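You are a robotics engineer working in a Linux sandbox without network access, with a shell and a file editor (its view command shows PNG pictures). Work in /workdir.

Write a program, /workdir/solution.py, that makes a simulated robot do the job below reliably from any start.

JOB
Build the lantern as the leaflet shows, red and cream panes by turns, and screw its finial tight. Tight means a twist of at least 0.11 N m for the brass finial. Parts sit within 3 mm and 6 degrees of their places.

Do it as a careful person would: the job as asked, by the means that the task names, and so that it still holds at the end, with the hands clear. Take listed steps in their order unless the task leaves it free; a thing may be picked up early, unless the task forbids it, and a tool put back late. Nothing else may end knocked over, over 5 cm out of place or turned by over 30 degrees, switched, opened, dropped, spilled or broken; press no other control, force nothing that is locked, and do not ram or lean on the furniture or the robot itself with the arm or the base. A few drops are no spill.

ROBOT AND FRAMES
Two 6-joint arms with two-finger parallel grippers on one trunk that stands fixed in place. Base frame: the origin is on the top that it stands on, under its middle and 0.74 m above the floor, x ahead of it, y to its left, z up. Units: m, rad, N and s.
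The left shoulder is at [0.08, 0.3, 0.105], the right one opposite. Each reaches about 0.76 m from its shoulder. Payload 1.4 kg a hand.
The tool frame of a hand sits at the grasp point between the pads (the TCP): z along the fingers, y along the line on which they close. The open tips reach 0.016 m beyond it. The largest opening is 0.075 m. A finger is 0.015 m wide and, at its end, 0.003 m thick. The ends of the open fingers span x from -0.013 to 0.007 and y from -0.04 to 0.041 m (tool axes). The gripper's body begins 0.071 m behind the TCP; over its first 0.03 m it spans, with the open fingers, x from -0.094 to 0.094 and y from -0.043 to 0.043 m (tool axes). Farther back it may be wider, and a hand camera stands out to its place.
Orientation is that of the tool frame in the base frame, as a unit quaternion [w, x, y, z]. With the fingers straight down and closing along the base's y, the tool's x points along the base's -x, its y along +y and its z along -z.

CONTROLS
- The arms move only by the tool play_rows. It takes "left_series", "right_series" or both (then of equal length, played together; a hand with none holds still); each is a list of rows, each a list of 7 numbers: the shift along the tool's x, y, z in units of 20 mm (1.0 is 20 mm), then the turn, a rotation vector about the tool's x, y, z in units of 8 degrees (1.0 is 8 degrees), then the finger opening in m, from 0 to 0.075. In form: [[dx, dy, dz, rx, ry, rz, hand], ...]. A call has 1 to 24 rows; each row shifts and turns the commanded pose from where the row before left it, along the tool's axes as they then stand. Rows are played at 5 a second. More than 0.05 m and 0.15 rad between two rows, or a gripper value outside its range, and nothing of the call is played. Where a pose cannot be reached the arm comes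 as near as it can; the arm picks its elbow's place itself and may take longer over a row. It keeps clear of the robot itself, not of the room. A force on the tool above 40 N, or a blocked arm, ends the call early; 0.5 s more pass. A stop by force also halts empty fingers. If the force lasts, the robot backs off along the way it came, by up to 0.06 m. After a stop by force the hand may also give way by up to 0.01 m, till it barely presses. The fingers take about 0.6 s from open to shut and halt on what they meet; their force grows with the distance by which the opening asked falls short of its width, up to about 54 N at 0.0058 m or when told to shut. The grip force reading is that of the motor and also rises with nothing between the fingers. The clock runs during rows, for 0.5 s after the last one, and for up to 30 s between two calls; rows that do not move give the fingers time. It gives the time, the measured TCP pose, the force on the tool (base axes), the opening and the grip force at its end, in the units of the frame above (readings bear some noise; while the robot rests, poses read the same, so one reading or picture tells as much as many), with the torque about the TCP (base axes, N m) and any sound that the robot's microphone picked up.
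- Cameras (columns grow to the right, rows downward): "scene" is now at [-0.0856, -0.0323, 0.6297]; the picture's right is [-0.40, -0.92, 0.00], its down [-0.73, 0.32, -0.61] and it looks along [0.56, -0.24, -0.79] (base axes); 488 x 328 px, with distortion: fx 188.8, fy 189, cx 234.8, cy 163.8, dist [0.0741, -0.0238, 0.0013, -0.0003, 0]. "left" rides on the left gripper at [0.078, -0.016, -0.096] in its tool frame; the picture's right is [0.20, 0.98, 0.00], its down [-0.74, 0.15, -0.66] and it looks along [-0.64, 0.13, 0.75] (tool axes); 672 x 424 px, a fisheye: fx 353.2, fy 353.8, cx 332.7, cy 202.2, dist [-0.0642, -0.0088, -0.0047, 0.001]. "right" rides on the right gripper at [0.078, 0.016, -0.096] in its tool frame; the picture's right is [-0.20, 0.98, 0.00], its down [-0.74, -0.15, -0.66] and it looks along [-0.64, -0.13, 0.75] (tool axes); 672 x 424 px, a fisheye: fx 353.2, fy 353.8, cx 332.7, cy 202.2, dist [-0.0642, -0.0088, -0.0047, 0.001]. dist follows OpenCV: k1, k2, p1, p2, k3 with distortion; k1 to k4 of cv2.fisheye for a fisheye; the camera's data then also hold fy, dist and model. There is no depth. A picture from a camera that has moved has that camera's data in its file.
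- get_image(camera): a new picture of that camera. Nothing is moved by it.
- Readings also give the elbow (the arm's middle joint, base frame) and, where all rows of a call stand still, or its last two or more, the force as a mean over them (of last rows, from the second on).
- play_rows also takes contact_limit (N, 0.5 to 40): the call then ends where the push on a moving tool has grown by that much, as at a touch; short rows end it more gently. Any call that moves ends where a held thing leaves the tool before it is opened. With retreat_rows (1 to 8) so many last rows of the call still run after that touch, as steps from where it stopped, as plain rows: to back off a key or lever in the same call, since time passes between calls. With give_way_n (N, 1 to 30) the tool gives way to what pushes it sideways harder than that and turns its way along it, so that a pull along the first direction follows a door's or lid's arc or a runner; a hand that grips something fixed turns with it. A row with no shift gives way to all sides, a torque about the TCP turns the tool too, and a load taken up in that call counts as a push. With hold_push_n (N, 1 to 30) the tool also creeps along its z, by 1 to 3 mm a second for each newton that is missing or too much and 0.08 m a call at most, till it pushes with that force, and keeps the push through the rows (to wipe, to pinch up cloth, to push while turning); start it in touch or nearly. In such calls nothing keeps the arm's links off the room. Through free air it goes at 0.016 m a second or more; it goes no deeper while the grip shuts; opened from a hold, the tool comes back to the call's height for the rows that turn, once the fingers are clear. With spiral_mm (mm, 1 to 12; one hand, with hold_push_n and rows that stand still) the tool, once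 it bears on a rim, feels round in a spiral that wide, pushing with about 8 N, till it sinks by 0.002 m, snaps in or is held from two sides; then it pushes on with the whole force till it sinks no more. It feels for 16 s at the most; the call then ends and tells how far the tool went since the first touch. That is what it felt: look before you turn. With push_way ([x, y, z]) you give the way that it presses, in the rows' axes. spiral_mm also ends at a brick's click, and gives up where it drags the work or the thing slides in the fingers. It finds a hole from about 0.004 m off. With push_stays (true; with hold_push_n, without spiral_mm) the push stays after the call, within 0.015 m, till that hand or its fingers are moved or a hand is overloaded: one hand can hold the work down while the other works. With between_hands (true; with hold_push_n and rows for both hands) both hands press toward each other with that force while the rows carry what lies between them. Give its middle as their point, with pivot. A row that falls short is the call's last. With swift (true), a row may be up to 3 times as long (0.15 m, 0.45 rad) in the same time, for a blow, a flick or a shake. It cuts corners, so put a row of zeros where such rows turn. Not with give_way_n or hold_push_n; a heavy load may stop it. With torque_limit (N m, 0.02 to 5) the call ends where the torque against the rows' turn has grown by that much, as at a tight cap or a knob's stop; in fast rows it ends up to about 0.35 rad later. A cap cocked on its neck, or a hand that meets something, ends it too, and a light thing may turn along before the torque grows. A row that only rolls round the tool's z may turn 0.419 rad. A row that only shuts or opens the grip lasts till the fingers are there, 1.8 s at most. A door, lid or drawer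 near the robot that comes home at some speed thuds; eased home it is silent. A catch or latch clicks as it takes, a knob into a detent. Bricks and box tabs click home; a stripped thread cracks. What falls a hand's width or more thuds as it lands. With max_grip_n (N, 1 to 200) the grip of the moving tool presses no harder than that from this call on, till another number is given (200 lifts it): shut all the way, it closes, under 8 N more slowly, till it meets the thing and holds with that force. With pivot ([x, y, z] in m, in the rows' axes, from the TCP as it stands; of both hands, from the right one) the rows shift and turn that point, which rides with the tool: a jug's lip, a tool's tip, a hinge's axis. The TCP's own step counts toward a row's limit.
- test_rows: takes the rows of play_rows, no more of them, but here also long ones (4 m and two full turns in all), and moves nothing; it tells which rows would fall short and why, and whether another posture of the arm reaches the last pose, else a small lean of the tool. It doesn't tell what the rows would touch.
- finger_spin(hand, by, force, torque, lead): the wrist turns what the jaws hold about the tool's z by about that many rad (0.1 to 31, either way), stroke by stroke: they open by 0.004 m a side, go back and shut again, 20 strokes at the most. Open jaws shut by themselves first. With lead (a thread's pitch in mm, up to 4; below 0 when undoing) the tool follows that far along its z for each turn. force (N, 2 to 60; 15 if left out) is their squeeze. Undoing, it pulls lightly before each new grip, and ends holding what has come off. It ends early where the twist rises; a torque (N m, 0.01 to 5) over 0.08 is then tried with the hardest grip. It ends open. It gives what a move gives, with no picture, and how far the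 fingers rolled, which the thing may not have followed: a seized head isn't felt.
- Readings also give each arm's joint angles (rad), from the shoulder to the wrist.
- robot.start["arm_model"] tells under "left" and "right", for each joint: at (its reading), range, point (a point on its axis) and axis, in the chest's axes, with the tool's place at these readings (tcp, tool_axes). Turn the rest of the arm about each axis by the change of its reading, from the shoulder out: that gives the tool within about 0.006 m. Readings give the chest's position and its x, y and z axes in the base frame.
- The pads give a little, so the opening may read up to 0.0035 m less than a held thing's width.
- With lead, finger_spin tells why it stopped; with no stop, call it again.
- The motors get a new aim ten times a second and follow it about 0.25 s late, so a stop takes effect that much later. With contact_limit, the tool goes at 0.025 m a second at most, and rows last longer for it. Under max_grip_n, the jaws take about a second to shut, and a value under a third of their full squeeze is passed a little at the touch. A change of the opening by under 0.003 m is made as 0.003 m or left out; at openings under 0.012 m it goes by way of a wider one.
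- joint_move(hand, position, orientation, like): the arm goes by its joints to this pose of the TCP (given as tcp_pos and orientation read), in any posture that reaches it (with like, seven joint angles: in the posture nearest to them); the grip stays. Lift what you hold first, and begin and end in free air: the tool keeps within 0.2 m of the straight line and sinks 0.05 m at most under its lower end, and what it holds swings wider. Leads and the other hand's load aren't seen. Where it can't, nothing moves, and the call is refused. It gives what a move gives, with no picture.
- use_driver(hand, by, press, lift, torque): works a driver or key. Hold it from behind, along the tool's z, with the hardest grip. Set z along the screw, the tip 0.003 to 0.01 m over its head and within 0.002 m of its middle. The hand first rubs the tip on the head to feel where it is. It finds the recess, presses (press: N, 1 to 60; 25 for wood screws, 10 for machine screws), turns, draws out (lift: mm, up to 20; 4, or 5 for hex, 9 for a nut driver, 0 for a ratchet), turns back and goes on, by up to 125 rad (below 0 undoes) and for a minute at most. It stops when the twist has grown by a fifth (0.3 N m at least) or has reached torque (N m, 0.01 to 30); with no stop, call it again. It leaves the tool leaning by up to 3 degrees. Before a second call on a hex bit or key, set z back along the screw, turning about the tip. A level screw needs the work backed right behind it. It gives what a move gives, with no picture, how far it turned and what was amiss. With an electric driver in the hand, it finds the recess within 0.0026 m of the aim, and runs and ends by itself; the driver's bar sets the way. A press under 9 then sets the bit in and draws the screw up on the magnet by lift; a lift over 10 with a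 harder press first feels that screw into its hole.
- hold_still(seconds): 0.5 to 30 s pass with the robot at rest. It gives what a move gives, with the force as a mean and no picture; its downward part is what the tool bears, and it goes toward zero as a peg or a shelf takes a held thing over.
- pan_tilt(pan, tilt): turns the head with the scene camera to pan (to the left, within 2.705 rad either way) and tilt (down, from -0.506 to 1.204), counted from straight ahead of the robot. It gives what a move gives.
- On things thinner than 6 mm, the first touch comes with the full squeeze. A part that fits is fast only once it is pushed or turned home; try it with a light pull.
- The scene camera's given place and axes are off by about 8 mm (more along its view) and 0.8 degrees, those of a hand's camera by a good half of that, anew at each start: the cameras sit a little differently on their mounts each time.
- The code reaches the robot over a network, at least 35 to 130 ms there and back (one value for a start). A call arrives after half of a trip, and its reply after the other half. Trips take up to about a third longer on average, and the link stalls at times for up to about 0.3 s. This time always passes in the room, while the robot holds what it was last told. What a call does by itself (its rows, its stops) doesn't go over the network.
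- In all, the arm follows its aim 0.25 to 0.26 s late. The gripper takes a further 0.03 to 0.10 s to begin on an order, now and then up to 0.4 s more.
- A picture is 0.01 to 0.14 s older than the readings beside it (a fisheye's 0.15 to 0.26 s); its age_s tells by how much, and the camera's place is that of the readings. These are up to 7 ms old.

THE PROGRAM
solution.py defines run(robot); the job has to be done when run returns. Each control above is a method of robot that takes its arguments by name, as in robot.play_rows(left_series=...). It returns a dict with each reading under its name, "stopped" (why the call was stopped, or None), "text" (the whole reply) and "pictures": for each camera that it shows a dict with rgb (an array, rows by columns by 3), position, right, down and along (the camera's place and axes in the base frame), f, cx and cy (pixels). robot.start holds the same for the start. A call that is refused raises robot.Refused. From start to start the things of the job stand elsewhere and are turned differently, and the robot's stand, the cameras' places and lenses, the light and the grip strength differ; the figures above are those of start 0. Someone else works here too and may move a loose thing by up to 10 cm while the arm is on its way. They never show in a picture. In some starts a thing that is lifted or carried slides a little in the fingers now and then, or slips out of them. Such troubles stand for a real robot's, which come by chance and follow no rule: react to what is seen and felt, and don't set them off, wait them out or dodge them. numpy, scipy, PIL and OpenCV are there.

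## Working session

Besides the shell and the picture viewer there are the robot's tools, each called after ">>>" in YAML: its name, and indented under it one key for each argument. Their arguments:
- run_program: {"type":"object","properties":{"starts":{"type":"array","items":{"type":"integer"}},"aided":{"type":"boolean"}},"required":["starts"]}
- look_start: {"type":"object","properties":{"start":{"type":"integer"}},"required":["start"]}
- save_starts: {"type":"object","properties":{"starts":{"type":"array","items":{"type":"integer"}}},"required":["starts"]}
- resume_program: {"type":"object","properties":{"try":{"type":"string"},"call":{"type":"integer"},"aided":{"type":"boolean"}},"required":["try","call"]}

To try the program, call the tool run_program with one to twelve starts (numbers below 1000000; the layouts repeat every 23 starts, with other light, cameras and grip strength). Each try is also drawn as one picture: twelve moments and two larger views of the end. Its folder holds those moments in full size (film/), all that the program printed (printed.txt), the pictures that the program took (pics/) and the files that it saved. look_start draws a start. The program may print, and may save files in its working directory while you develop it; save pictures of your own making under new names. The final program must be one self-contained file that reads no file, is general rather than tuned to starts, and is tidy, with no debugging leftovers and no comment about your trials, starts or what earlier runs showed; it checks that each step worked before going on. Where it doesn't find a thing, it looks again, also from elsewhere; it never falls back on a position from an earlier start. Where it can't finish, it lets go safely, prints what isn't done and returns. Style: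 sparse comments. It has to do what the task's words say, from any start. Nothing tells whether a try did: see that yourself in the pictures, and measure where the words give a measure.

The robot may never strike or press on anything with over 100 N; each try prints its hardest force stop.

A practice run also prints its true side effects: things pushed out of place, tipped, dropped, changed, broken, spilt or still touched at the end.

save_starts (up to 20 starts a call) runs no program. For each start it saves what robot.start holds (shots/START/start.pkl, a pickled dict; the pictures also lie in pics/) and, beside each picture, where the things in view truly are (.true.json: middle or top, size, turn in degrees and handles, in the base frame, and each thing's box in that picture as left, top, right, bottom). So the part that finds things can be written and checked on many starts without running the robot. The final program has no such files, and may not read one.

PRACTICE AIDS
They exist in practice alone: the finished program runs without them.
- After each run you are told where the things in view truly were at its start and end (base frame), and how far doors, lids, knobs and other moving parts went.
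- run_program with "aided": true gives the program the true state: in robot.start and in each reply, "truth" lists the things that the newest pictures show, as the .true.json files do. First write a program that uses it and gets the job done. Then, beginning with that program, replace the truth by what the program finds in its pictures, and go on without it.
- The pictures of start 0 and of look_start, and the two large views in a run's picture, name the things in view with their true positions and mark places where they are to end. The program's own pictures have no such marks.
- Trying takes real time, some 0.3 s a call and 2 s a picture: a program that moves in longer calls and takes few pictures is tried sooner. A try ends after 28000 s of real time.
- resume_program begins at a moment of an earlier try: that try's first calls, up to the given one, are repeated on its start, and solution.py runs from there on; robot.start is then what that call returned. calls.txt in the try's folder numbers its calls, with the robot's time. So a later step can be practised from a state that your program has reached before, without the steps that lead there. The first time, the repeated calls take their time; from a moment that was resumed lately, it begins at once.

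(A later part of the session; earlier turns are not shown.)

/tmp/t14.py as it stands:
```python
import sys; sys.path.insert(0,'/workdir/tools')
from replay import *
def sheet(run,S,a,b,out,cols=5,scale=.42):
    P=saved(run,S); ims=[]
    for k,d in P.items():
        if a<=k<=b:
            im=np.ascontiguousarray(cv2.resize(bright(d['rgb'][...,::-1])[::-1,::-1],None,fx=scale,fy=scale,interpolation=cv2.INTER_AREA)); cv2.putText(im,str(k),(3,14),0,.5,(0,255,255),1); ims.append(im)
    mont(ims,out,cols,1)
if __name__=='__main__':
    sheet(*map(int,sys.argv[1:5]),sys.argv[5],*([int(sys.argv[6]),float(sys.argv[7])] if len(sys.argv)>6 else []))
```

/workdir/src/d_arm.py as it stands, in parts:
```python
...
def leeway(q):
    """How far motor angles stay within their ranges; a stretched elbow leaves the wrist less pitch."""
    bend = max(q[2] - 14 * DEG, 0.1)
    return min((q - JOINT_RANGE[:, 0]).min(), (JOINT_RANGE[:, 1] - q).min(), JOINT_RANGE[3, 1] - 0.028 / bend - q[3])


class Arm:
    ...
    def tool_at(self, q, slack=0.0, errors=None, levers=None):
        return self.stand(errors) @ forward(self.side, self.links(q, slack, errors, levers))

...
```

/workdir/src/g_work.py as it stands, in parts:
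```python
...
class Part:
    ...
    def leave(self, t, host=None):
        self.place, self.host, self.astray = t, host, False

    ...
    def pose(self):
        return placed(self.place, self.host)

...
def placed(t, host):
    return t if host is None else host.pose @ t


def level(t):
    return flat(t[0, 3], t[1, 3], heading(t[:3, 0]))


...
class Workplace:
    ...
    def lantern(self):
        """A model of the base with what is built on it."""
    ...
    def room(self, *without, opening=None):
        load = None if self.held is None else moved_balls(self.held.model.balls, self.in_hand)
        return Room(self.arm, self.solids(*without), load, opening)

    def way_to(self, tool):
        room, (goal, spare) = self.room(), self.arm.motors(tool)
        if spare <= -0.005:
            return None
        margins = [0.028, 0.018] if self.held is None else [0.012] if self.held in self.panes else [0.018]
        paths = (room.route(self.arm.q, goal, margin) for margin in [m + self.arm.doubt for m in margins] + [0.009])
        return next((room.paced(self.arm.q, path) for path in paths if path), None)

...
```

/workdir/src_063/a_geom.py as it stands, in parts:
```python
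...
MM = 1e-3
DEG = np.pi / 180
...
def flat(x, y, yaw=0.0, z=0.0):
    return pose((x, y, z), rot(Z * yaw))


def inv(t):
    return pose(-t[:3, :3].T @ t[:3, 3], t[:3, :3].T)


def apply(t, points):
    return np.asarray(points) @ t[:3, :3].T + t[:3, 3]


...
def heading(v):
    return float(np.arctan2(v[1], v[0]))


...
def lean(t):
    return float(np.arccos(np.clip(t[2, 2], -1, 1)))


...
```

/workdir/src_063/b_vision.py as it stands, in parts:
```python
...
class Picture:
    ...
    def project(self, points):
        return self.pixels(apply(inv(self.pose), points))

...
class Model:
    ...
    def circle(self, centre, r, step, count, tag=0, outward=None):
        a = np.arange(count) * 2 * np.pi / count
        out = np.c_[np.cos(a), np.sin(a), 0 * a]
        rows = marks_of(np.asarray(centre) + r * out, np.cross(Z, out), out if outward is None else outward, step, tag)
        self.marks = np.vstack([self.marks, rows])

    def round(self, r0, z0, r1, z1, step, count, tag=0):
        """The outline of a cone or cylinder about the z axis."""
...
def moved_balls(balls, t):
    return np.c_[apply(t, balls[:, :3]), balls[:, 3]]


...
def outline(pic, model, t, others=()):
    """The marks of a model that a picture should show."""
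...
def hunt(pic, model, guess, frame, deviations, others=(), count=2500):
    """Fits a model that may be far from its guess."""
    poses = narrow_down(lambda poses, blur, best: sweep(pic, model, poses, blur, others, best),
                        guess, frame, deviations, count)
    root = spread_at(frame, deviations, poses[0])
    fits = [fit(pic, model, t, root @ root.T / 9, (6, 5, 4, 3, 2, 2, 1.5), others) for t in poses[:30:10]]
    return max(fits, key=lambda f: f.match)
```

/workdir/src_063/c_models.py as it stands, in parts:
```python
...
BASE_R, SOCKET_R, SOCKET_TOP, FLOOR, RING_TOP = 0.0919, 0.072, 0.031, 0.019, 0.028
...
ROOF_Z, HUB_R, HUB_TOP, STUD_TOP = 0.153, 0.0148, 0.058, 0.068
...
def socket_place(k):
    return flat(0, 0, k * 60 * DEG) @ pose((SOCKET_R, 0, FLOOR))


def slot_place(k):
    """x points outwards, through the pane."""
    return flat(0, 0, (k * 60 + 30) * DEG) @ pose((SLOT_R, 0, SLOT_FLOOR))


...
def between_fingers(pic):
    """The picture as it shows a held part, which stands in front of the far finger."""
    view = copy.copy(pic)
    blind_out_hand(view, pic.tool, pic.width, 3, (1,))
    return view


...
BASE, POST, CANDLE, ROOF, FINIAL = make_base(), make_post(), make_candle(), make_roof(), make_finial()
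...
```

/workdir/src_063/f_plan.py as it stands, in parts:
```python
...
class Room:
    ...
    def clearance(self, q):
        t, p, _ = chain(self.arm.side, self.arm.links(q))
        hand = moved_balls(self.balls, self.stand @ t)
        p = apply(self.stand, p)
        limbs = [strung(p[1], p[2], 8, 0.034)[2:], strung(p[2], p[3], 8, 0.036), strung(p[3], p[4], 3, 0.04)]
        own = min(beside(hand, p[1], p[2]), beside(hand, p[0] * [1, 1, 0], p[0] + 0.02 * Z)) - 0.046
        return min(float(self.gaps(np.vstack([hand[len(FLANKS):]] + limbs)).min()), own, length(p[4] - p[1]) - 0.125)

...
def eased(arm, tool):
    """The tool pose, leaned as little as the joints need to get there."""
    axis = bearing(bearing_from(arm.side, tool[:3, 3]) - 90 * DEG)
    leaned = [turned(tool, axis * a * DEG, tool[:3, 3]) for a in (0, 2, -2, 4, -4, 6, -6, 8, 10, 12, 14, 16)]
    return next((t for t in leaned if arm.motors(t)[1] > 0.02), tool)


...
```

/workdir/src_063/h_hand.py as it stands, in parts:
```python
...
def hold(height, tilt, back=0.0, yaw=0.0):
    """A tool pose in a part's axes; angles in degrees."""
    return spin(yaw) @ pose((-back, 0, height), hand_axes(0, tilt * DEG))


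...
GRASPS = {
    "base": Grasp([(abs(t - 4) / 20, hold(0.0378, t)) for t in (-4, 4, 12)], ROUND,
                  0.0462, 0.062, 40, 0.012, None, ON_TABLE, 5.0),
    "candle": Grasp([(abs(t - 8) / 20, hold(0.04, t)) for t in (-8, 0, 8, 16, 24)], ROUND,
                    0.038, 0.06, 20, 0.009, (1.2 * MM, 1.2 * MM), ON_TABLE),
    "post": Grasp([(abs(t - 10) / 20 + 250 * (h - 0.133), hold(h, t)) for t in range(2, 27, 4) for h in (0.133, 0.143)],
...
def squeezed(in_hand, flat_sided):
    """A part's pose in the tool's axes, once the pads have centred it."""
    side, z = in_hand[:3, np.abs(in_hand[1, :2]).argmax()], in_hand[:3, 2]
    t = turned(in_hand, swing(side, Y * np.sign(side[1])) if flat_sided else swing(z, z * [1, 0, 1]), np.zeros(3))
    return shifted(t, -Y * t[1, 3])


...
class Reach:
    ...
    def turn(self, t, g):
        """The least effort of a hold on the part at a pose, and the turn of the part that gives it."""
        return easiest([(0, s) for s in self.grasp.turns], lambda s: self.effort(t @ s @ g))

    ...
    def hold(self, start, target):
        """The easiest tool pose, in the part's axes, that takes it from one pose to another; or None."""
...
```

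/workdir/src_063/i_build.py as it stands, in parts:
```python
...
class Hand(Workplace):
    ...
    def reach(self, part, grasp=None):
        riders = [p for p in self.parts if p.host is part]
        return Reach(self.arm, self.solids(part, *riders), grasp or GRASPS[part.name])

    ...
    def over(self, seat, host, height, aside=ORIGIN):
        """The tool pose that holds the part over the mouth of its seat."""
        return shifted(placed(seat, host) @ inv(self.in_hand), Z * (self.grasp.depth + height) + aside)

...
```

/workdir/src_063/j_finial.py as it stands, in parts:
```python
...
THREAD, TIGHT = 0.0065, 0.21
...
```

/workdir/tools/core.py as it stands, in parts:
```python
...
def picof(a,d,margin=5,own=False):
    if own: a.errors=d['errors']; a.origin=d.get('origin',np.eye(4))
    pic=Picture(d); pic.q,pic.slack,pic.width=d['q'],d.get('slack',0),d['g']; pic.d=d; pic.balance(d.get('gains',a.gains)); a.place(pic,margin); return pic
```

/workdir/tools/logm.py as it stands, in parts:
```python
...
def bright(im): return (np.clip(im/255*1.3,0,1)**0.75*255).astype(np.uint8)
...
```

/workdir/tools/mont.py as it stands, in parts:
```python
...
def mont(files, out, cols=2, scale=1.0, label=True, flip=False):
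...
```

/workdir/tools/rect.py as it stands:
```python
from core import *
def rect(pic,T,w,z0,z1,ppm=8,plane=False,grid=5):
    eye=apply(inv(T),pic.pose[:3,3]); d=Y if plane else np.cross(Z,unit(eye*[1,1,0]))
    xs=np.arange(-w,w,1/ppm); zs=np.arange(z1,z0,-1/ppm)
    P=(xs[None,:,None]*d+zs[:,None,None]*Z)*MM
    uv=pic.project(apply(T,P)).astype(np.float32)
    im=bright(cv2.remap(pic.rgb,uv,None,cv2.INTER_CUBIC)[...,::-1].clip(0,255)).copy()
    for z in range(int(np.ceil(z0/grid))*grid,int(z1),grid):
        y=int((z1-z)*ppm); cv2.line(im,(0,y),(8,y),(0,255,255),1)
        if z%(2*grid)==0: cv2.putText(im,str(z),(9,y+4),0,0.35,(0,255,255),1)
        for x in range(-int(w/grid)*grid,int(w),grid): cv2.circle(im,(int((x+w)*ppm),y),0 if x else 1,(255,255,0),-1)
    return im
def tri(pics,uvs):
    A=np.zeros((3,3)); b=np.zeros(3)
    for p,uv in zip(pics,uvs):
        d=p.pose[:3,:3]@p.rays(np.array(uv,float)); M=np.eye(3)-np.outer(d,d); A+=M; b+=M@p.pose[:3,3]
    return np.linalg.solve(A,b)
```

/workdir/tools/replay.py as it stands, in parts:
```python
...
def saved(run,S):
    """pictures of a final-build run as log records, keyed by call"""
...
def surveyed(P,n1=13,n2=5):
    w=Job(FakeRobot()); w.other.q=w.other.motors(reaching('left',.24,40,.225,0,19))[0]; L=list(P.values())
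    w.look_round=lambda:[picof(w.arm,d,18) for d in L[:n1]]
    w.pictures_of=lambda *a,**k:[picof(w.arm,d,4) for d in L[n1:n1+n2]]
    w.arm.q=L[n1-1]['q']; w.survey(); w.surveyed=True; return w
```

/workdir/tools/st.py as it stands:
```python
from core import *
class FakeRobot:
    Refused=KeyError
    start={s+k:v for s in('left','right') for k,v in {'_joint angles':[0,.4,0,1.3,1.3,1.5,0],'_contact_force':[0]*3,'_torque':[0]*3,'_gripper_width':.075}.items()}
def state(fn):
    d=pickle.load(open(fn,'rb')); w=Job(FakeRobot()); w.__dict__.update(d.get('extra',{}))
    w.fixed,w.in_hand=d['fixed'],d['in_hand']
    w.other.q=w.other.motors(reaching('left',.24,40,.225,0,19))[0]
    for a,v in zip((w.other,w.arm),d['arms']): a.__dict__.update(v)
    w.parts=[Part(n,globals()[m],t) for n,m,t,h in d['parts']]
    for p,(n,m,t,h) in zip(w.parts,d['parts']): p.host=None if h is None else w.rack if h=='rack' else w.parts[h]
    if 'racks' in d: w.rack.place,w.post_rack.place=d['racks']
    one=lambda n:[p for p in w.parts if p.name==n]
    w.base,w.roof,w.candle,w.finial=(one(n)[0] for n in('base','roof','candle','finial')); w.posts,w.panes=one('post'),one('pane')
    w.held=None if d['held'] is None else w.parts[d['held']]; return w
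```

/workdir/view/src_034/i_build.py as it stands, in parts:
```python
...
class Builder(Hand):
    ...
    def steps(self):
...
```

```bash
cd /workdir; ls runs/063_start94/pics | grep png | tail -130 | tr '\n' ' ' | sed 's/.png//g'; cat runs/063_start94/printed.txt
```

```text
264_right 268_right 274_right 290_right 292_right 299_right 303_right 306_right 314_right 330_right 332_right 340_right 343_right 347_right 354_right 372_right 375_right 380_right 387_right 394_right 420_right 424_right 431_right 437_right 445_right 466_right 470_right 477_right 482_right 495_right 514_right 517_right 523_right 528_right 538_right 578_right 581_right 588_right 594_right 604_right 621_right 624_right 631_right 638_right 649_right 688_right 690_right 692_right 695_right 697_right 700_right 702_right 705_right 707_right 711_right 714_right 717_right 728_right 746_right 747_right 751_left 754_left 756_left 758_left 764_left 770_left 774_right 780_right 783_right 786_right 797_right 802_right 805_right 813_right 815_right 817_right 819_right 822_right 825_right 827_right 829_right 831_right 833_right 837_right 842_right 845_right 848_right 860_right 866_right 869_right 877_right 879_right 881_right 884_right 887_right 889_right 891_right 893_right 895_right 897_right 902_right 904_right 906_right 908_right 912_right 915_right 917_right 919_right 921_right 923_right 927_right 929_right 931_right 933_right 936_right 939_right 941_right 943_right 945_right 947_right 952_right 954_right 956_right 958_right 961_right 964_right 966_right 968_right 970_right 972_right Setback: the finial is not where it was.
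Setback: the finial is not where it was.
Setback: the hand can't get at the finial.
Setback: the hand can't get at the finial.
Setback: the hand can't get at the finial.
Setback: the hand can't get at the finial.
Not done: 1 x finial not fitted, finial not tight.
```

>>> save_starts:
  starts: [94,96]

```text
shots/94: start.pkl, pics/000_scene.true.json, pics/000_right.true.json, pics/000_left.true.json
shots/96: start.pkl, pics/000_scene.true.json, pics/000_right.true.json, pics/000_left.true.json
```

View /workdir/runs/063_start94/film.png

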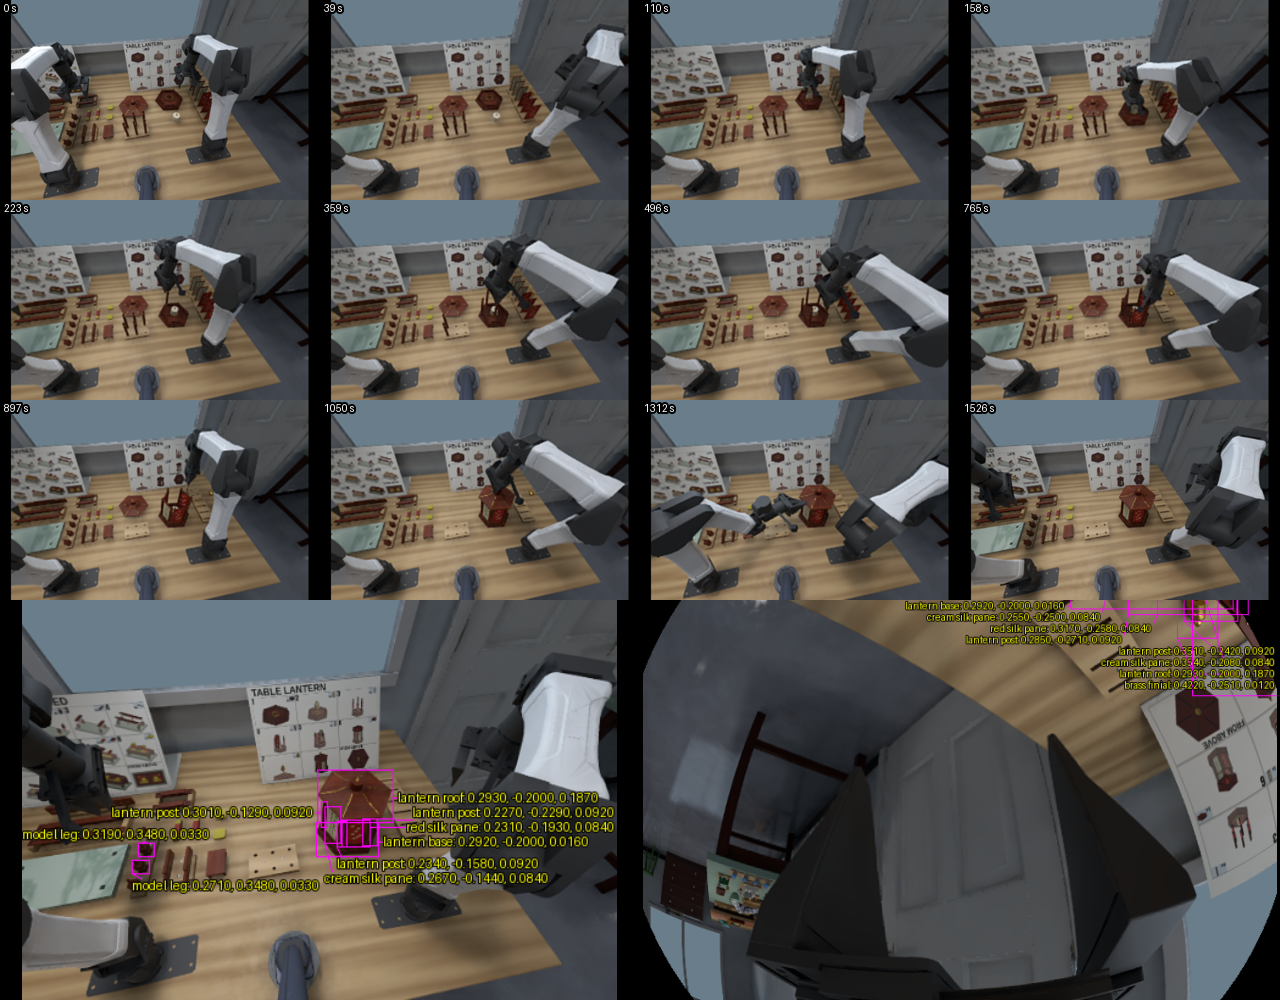

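```bash
cd /workdir; python3 /tmp/t14.py 63 94 770 912 /workdir/view/a.png 6 .38; awk '$1>=715 && $1<=835 {printf "%s:%s:%s ", $1,$2,substr($4,1,1)}' runs/063_start94/calls.txt
```

```text
715:1095.6:p 716:1095.8:g 717:1098.1:p 718:1113.7:p 719:1113.8:g 720:1114.7:j 721:1116.7:p 722:1117.6:p 723:1118.5:p 724:1119.5:p 725:1119.6:g 726:1122.5:p 727:1124.7:p 728:1124.8:g 729:1134.9:p 730:1137.9:p 731:1138.0:g 732:1139.1:j 733:1140.7:p 734:1141.6:p 735:1142.4:p 736:1143.2:p 737:1144.3:p 738:1146.1:p 739:1147.3:p 740:1149.9:p 741:1155.5:p 742:1155.6:g 743:1156.5:j 744:1158.5:p 745:1159.3:p 746:1160.4:p 747:1160.5:g 748:1163.3:p 749:1165.8:p 750:1165.9:g 751:1177.0:p 752:1177.8:j 753:1179.0:p 754:1179.8:j 755:1182.3:p 756:1186.0:p 757:1186.1:g 758:1189.2:p 759:1189.2:g 760:1193.4:p 761:1193.5:g 762:1198.6:p 763:1198.8:g 764:1205.3:p 765:1209.7:p 766:1209.8:g 767:1215.5:p 768:1218.5:p 769:1218.6:g 770:1221.9:p 771:1222.0:g 772:1224.6:p 773:1224.7:g 774:1227.6:p 775:1227.7:g 776:1230.4:p 777:1230.5:g 778:1243.3:p 779:1246.4:p 780:1246.5:g 781:1247.4:j 782:1249.4:p 783:1250.2:p 784:1251.3:p 785:1251.4:g 786:1254.5:p 787:1256.9:p 788:1257.0:g 789:1264.6:p 790:1266.0:p 791:1266.1:g 792:1267.2:j 793:1269.0:p 794:1269.8:p 795:1270.7:p 796:1271.5:p 797:1272.3:p 798:1273.2:p 799:1275.0:p 800:1276.0:p 801:1278.4:p 802:1282.3:p 803:1282.5:g 804:1283.3:j 805:1285.2:p 806:1286.0:p 807:1286.8:p 808:1287.8:p 809:1288.0:g 810:1290.8:p 811:1293.1:p 812:1293.2:g 813:1302.9:p 814:1303.7:j 815:1304.9:p 816:1305.8:j 817:1307.8:p 818:1312.5:p 819:1312.6:g 820:1315.5:p 821:1315.6:g 822:1321.0:p 823:1321.1:g 824:1326.9:p 825:1330.0:p 826:1330.1:g 827:1335.8:p 828:1337.0:p 829:1337.1:g 830:1340.0:p 831:1340.2:g 832:1342.8:p 833:1342.9:g 834:1346.0:p 835:1346.1:g 
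```

View /workdir/view/a.png

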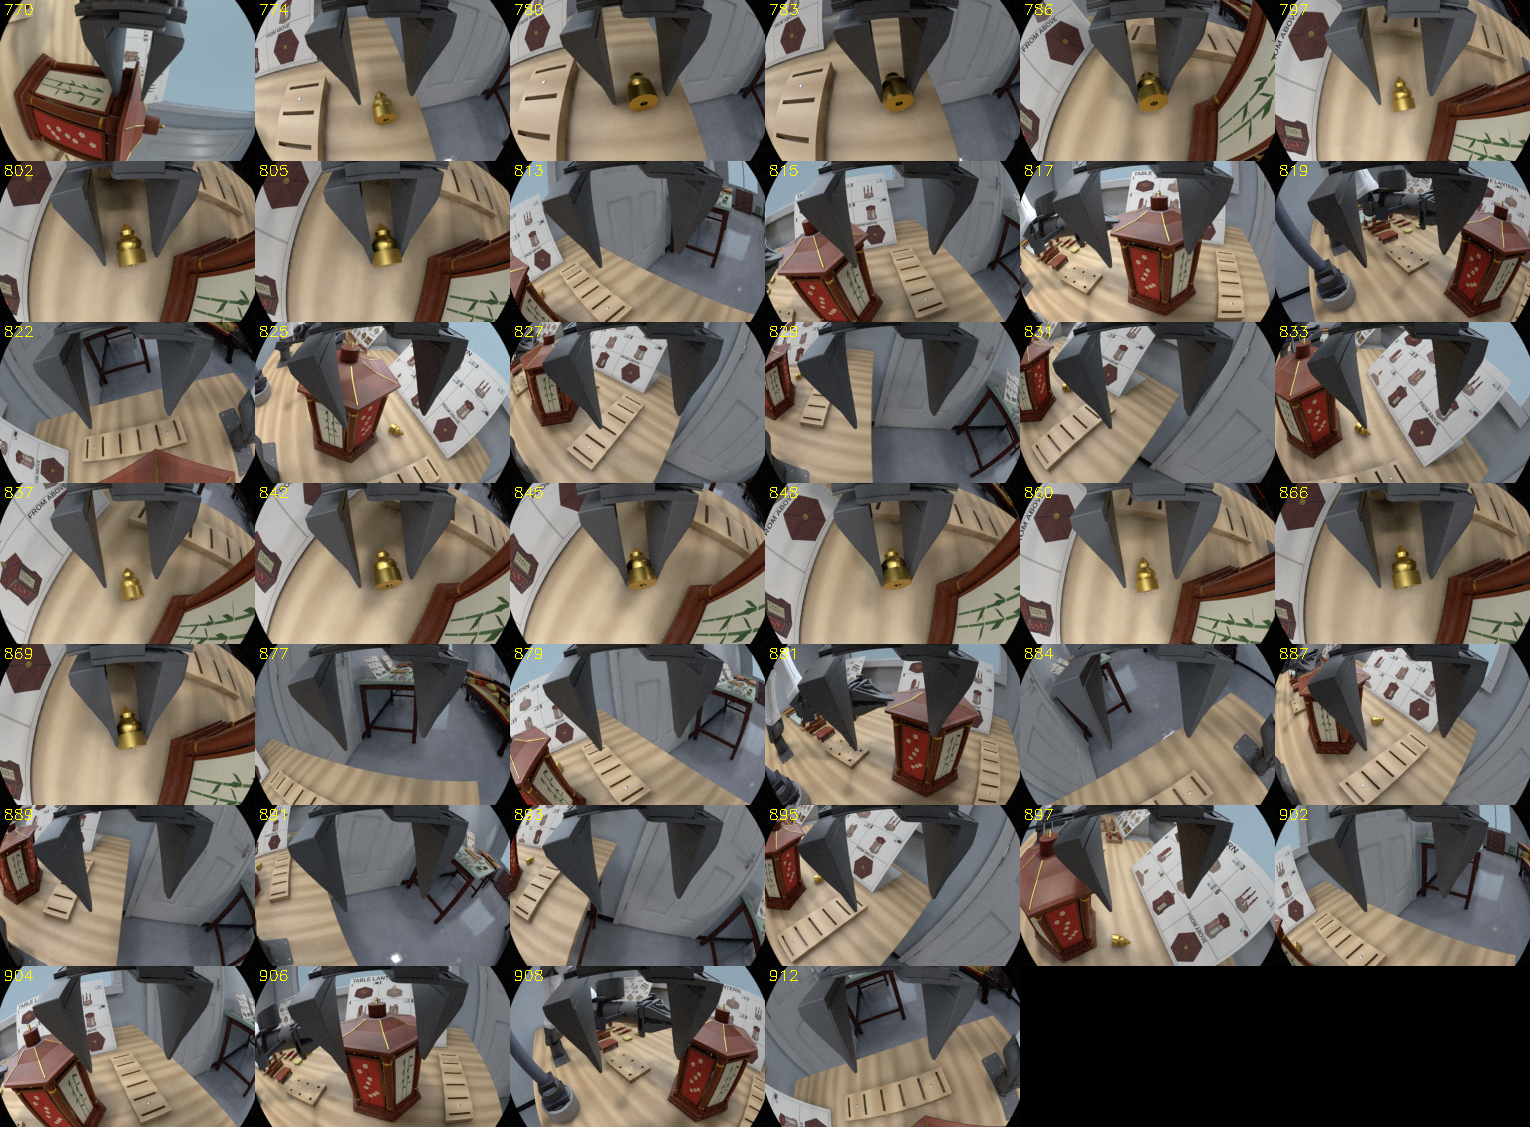

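```bash
cd /workdir; cat > /tmp/t26.py <<'E'
import sys; sys.path.insert(0,'/workdir/tools')
from replay import *
np.set_printoptions(precision=4,suppress=True,linewidth=160)
P=saved(63,94); w=surveyed(P); arm=w.arm; print((arm.errors/DEG).round(1))
ims=[]
for k,wd in ((797,.044),(802,.048),(805,.0248),(860,.044),(866,.048),(869,.0248)):
    P[k]['g']=wd; pic=picof(arm,P[k],4); t=pic.tool
    print(k,'tool',t[:3,3],'z',t[:3,2],'y',t[:3,1],'tilt %.1f'%(np.arccos(-t[2,2])/DEG),(P[k]['q']/DEG).round(1))
    if k in (802,866,805,869):
        g=flat(t[0,3],t[1,3],heading(t[:3,2]),0 if wd>.03 else .009)@pose((0.008,0,0))
        f=hunt(between_fingers(pic) if wd<.03 else pic,FINIAL,g,g,np.r_[5*MM,4*MM,3*MM,3*DEG,3*DEG,1*DEG])
        h=inv(t)@f.pose; print('   match %.2f'%f.match,'finial',f.pose[:3,3],'lean %.1f'%(lean(f.pose)/DEG),'in hand: foot',h[:3,3]/MM,'z12',apply(h,.012*Z)/MM,'z20',apply(h,.0205*Z)/MM)
        im=bright(P[k]['rgb'][...,::-1]).copy(); im=cv2.resize(im,None,fx=3,fy=3,interpolation=cv2.INTER_CUBIC)
        for u in pic.project(apply(f.pose,outline(pic,FINIAL,f.pose)[:,:3])): cv2.circle(im,tuple(((u+.5)*3-.5).astype(int)),1,(0,255,0),-1)
        ims.append(np.ascontiguousarray(im[300:900,650:1350][::-1,::-1]))
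mont(ims,'/workdir/view/a.png',2,1)
E
python3 /tmp/t26.py
```

```text
[ 0.  -0.1  0.5 -3.7 -3.   0.7  0.2 -0.2  0.4 -0.  -0.3 -0.3 -0.  -0.5 -0.5  0.1  0.  -0.   0.   0.   0.1  0.7 -1.7  4.4  4.1]
797 tool [ 0.4289 -0.2459  0.0528] z [-0.1543  0.413  -0.8976] y [ 0.9546  0.2966 -0.0276] tilt 26.2 [-7.7 38.3 79.7 79.3 69.2 62. ]
802 tool [ 0.4273 -0.2444  0.0184] z [-0.1436  0.4118 -0.8999] y [ 0.9506  0.3102 -0.0097] tilt 25.9 [-7.2 39.9 85.1 71.5 69.2 61.4]
   match 0.38 finial [ 0.4263 -0.2394  0.0023] lean 6.6 in hand: foot [-2.4781  0.7463 16.6625] z12 [1.7058 1.4363 5.4367] z20 [ 4.6694  1.925  -2.5149]
805 tool [ 0.4292 -0.2449  0.0252] z [-0.1432  0.4123 -0.8997] y [ 0.9509  0.3094 -0.0095] tilt 25.9 [-7.5 39.7 83.7 73.1 69.2 61.5]
   match 0.28 finial [ 0.4319 -0.2385  0.0137] lean 5.2 in hand: foot [-0.2927  4.7363 12.6634] z12 [5.0666 3.5551 1.9918] z20 [ 8.8628  2.7184 -5.5672]
860 tool [ 0.4268 -0.2441  0.0534] z [-0.1531  0.4101 -0.8991] y [ 0.9541  0.2983 -0.0264] tilt 26.0 [-7.4 37.6 80.6 78.8 69.3 62.2]
866 tool [ 0.4268 -0.2444  0.0195] z [-0.1444  0.4202 -0.8959] y [ 0.9555  0.2947 -0.0157] tilt 26.4 [-7.6 39.7 85.3 71.7 68.7 62.1]
   match 0.34 finial [ 0.4258 -0.2399  0.0026] lean 6.5 in hand: foot [-3.3661  0.6756 17.1271] z12 [1.0032 1.3617 5.9719] z20 [ 4.0982  1.8478 -1.9297]
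869 tool [ 0.4275 -0.2451  0.0255] z [-0.1494  0.422  -0.8942] y [ 0.9557  0.2936 -0.0211] tilt 26.6 [-7.7 39.7 84.  73.4 68.7 62.1]
   match 0.30 finial [ 0.429  -0.2395  0.0143] lean 1.9 in hand: foot [-0.5427  3.3074 12.1611] z12 [4.8666 3.454  1.4504] z20 [ 8.6981  3.5578 -6.1363]
```

View /workdir/view/a.png

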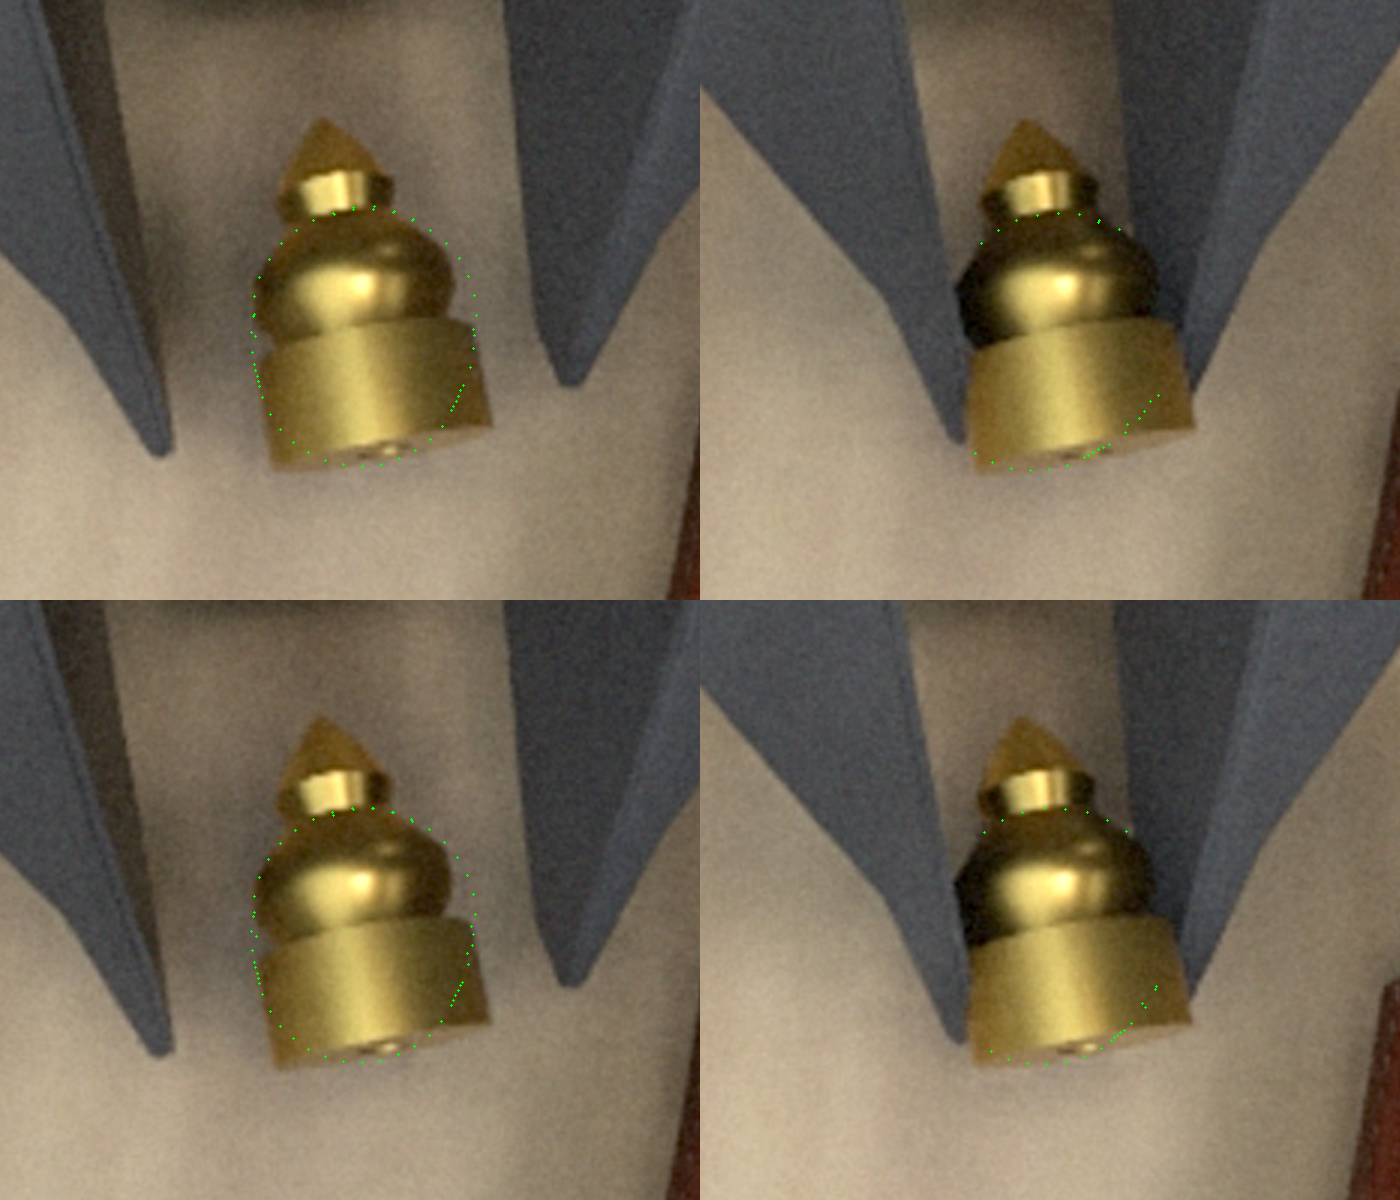

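```bash
cd /workdir; cat > /tmp/t27.py <<'E'
import sys; sys.path.insert(0,'/workdir/tools')
from replay import *
np.set_printoptions(precision=4,suppress=True,linewidth=180)
P=saved(63,94); w=surveyed(P); arm=w.arm
w.base.leave(flat(.292,-.2,84*DEG)); w.candle.leave(pose(Z*FLOOR),w.base)
for k,p in enumerate(w.posts): p.leave(socket_place(k),w.base)
for k,p in enumerate(w.panes): p.leave(slot_place(k),w.base)
w.roof.leave(pose(Z*ROOF_Z),w.base)
pic=picof(arm,P[817],4); f=hunt(pic,w.lantern(),w.base.pose,w.base.pose,np.r_[8*MM,8*MM,2*MM,.5*DEG,.5*DEG,3*DEG]); print(f.match,f.pose[:3,3]); w.base.leave(level(f.pose))
w.other.q=P[770]['q']; w.other.width=.005; w.other.doubt=0; w.left_holds=w.roof
g0=hold(.017,64,.008)
for k,wd in ((802,.048),(805,.0248),(866,.048),(869,.0248)):
    P[k]['g']=wd; pic=picof(arm,P[k],4); t=pic.tool; g=t@inv(g0)
    f=hunt(between_fingers(pic) if wd<.03 else pic,FINIAL,g,t,np.r_[4*MM,3*MM,4*MM,3*DEG,5*DEG,3*DEG])
    h=inv(t)@f.pose; print(k,'match %.2f'%f.match,'finial',f.pose[:3,3],'lean %.1f'%(lean(f.pose)/DEG),'in hand: foot',h[:3,3]/MM,'z12',apply(h,.012*Z)/MM,'z20',apply(h,.0205*Z)/MM)
print('planned',apply(inv(g0),[[0,0,0],[0,0,.012],[0,0,.0205]])/MM)
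w.held=w.finial; w.in_hand=squeezed(h,False); w.grasp=GRASPS['finial']; arm.q=P[869]['q']; arm.opening=0
seat=pose(Z*(HUB_TOP+THREAD)); turn=w.reach(w.finial,w.grasp).turn(placed(seat,w.roof),inv(w.in_hand))[1]
goal=eased(arm,w.over(seat@turn,w.roof,.005,.008*Z)); steps=w.way_to(goal); room=w.room()
if __name__=='__main__':
  for q in [arm.q]+steps[:26]:
    t=arm.tool_at(q); b=moved_balls(FINIAL.balls,t@w.in_hand); print(t[:3,3],(q/DEG).round(1),'clear %.1f low %.1f leeway %.2f'%(room.clearance(q)/MM,(b[:,2]-b[:,3]).min()/MM,leeway(q)))
E
python3 /tmp/t27.py
```

```text
0.4806763285024155 [ 0.3057 -0.1915  0.0018]
802 match 0.75 finial [ 0.423  -0.2278  0.0122] lean 89.8 in hand: foot [12.6847  1.1565 13.045 ] z12 [1.9031 1.1819 7.7765] z20 [-5.7338  1.1999  4.0447]
805 match 0.69 finial [ 0.4247 -0.228   0.02  ] lean 89.6 in hand: foot [13.4327  1.0236 12.3192] z12 [2.6729 1.0181 7.0063] z20 [-4.9486  1.0142  3.243 ]
866 match 0.71 finial [ 0.4227 -0.2282  0.0122] lean 89.1 in hand: foot [11.7412  0.9535 13.961 ] z12 [1.0791 1.0836 8.4561] z20 [-6.4731  1.1757  4.5568]
869 match 0.66 finial [ 0.4237 -0.2293  0.0191] lean 92.3 in hand: foot [11.7017  1.1727 12.9051] z12 [0.7588 1.0689 7.9814] z20 [-6.9924  0.9954  4.4938]
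planned [[11.7725  0.     14.6427]
 [ 0.987   0.      9.3822]
 [-6.6527  0.      5.6561]]
[ 0.4274 -0.2453  0.0254] [-7.7 39.7 84.  73.4 68.7 62.1] clear 6.3 low 6.3 leeway 0.23
[ 0.4277 -0.2454  0.0265] [-7.7 39.6 83.9 73.5 68.7 62.1] clear 7.3 low 7.3 leeway 0.23
[ 0.4276 -0.2453  0.0334] [-7.7 39.1 83.1 74.9 68.7 62.1] clear 14.3 low 14.3 leeway 0.21
[ 0.4276 -0.2453  0.0374] [-7.7 38.8 82.7 75.6 68.7 62.1] clear 18.3 low 18.3 leeway 0.19
[ 0.4283 -0.245   0.038 ] [-7.6 38.7 82.6 75.5 68.8 62. ] clear 18.9 low 18.9 leeway 0.19
[ 0.4334 -0.2445  0.0546] [-7.2 36.4 81.6 75.5 69.1 59.9] clear 28.1 low 35.1 leeway 0.20
[ 0.4405 -0.243   0.0811] [-6.5 32.7 80.  75.3 69.7 56.8] clear 18.2 low 61.0 leeway 0.20
[ 0.444  -0.2419  0.0988] [-6.  30.4 79.  75.1 70.  54.7] clear 31.8 low 78.4 leeway 0.20
[ 0.4454 -0.2413  0.1072] [-5.8 29.2 78.5 75.  70.2 53.8] clear 33.6 low 86.7 leeway 0.20
[ 0.4451 -0.2409  0.1073] [-5.7 29.1 78.6 74.9 70.3 53.7] clear 33.2 low 86.7 leeway 0.20
[ 0.4437 -0.2368  0.1349] [-4.8 24.6 78.5 74.3 70.7 50.6] clear 27.2 low 113.7 leeway 0.21
[ 0.4408 -0.2331  0.1576] [-4.  20.7 78.6 73.6 71.1 48. ] clear 28.5 low 135.7 leeway 0.23
[ 0.4362 -0.2292  0.1812] [-3.1 16.7 78.6 73.  71.5 45.2] clear 32.3 low 158.8 leeway 0.24
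[ 0.4354 -0.2287  0.1848] [-3.  16.1 78.6 72.9 71.6 44.8] clear 34.6 low 162.3 leeway 0.24
[ 0.4345 -0.2283  0.1847] [-2.9 16.  78.7 73.  71.7 44.7] clear 33.6 low 162.2 leeway 0.24
[ 0.4189 -0.2195  0.2012] [-1.2 11.8 80.  73.3 71.9 40.7] clear 22.0 low 178.4 leeway 0.23
[ 0.4076 -0.2142  0.2112] [-0.   9.  80.9 73.6 72.2 37.9] clear 20.0 low 188.2 leeway 0.23
[ 0.3971 -0.2098  0.2199] [ 1.   6.5 81.8 73.9 72.4 35.5] clear 26.7 low 196.7 leeway 0.22
[ 0.3826 -0.2045  0.2308] [ 2.4  3.1 82.9 74.3 72.7 32.2] clear 36.2 low 207.4 leeway 0.22
[ 0.3765 -0.2025  0.2351] [ 3.   1.7 83.3 74.4 72.8 30.8] clear 39.1 low 211.7 leeway 0.21
[ 0.3763 -0.2022  0.2351] [ 3.1  1.6 83.4 74.3 72.9 30.7] clear 39.0 low 211.7 leeway 0.22
[ 0.3622 -0.1996  0.2482] [ 4.8 -3.2 85.3 73.3 74.2 26.5] clear 28.8 low 224.7 leeway 0.23
[ 0.3515 -0.1981  0.2574] [ 6.1 -6.8 86.7 72.4 75.2 23.4] clear 28.1 low 233.9 leeway 0.25
[ 0.341  -0.1972  0.2659] [  7.4 -10.2  88.1  71.5  76.2  20.4] clear 27.4 low 242.6 leeway 0.27
[ 0.3308 -0.1968  0.2738] [  8.7 -13.6  89.5  70.7  77.1  17.4] clear 29.8 low 250.8 leeway 0.28
[ 0.3197 -0.1969  0.2821] [ 10.  -17.3  90.9  69.8  78.1  14.2] clear 38.4 low 259.4 leeway 0.30
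[ 0.3197 -0.1969  0.2821] [ 10.  -17.3  90.9  69.8  78.1  14.2] clear 38.4 low 259.4 leeway 0.30
```

```bash
cd /workdir; ls; wc -l src/*; cat tools/build.sh; ls runs 2>/dev/null | tail -20
```

```text
__pycache__
dev
pics
runs
shots
solution.py
src
src_040
src_041
src_043
src_047
src_050
src_052
src_056
src_058
src_059
src_060
src_063
start0
tools
view
   170 src/a_geom.py
   382 src/b_vision.py
   212 src/c_models.py
   268 src/d_arm.py
   344 src/e_find.py
   196 src/f_plan.py
   314 src/g_work.py
   216 src/h_hand.py
   559 src/i_build.py
    91 src/j_finial.py
    83 src/k_job.py
     7 src/z_run.py
  2842 total
#!/bin/bash
cd /workdir
if [ -z "$1" ]; then cat src/[a-z]_*.py > solution.py; else cat src/[a-y]_*.py dev/hooks.py "${@/#/dev/}" > solution.py; fi
python3 -m py_compile solution.py
051_start48
054_start55
055_start64
055_start65
055_start66
055_start68
055_start79
057_start48
057_start49
058_start48
059_start48
060_start104
060_start71
060_start82
060_start89
062_start89
063_start112
063_start51
063_start94
063_start96
```

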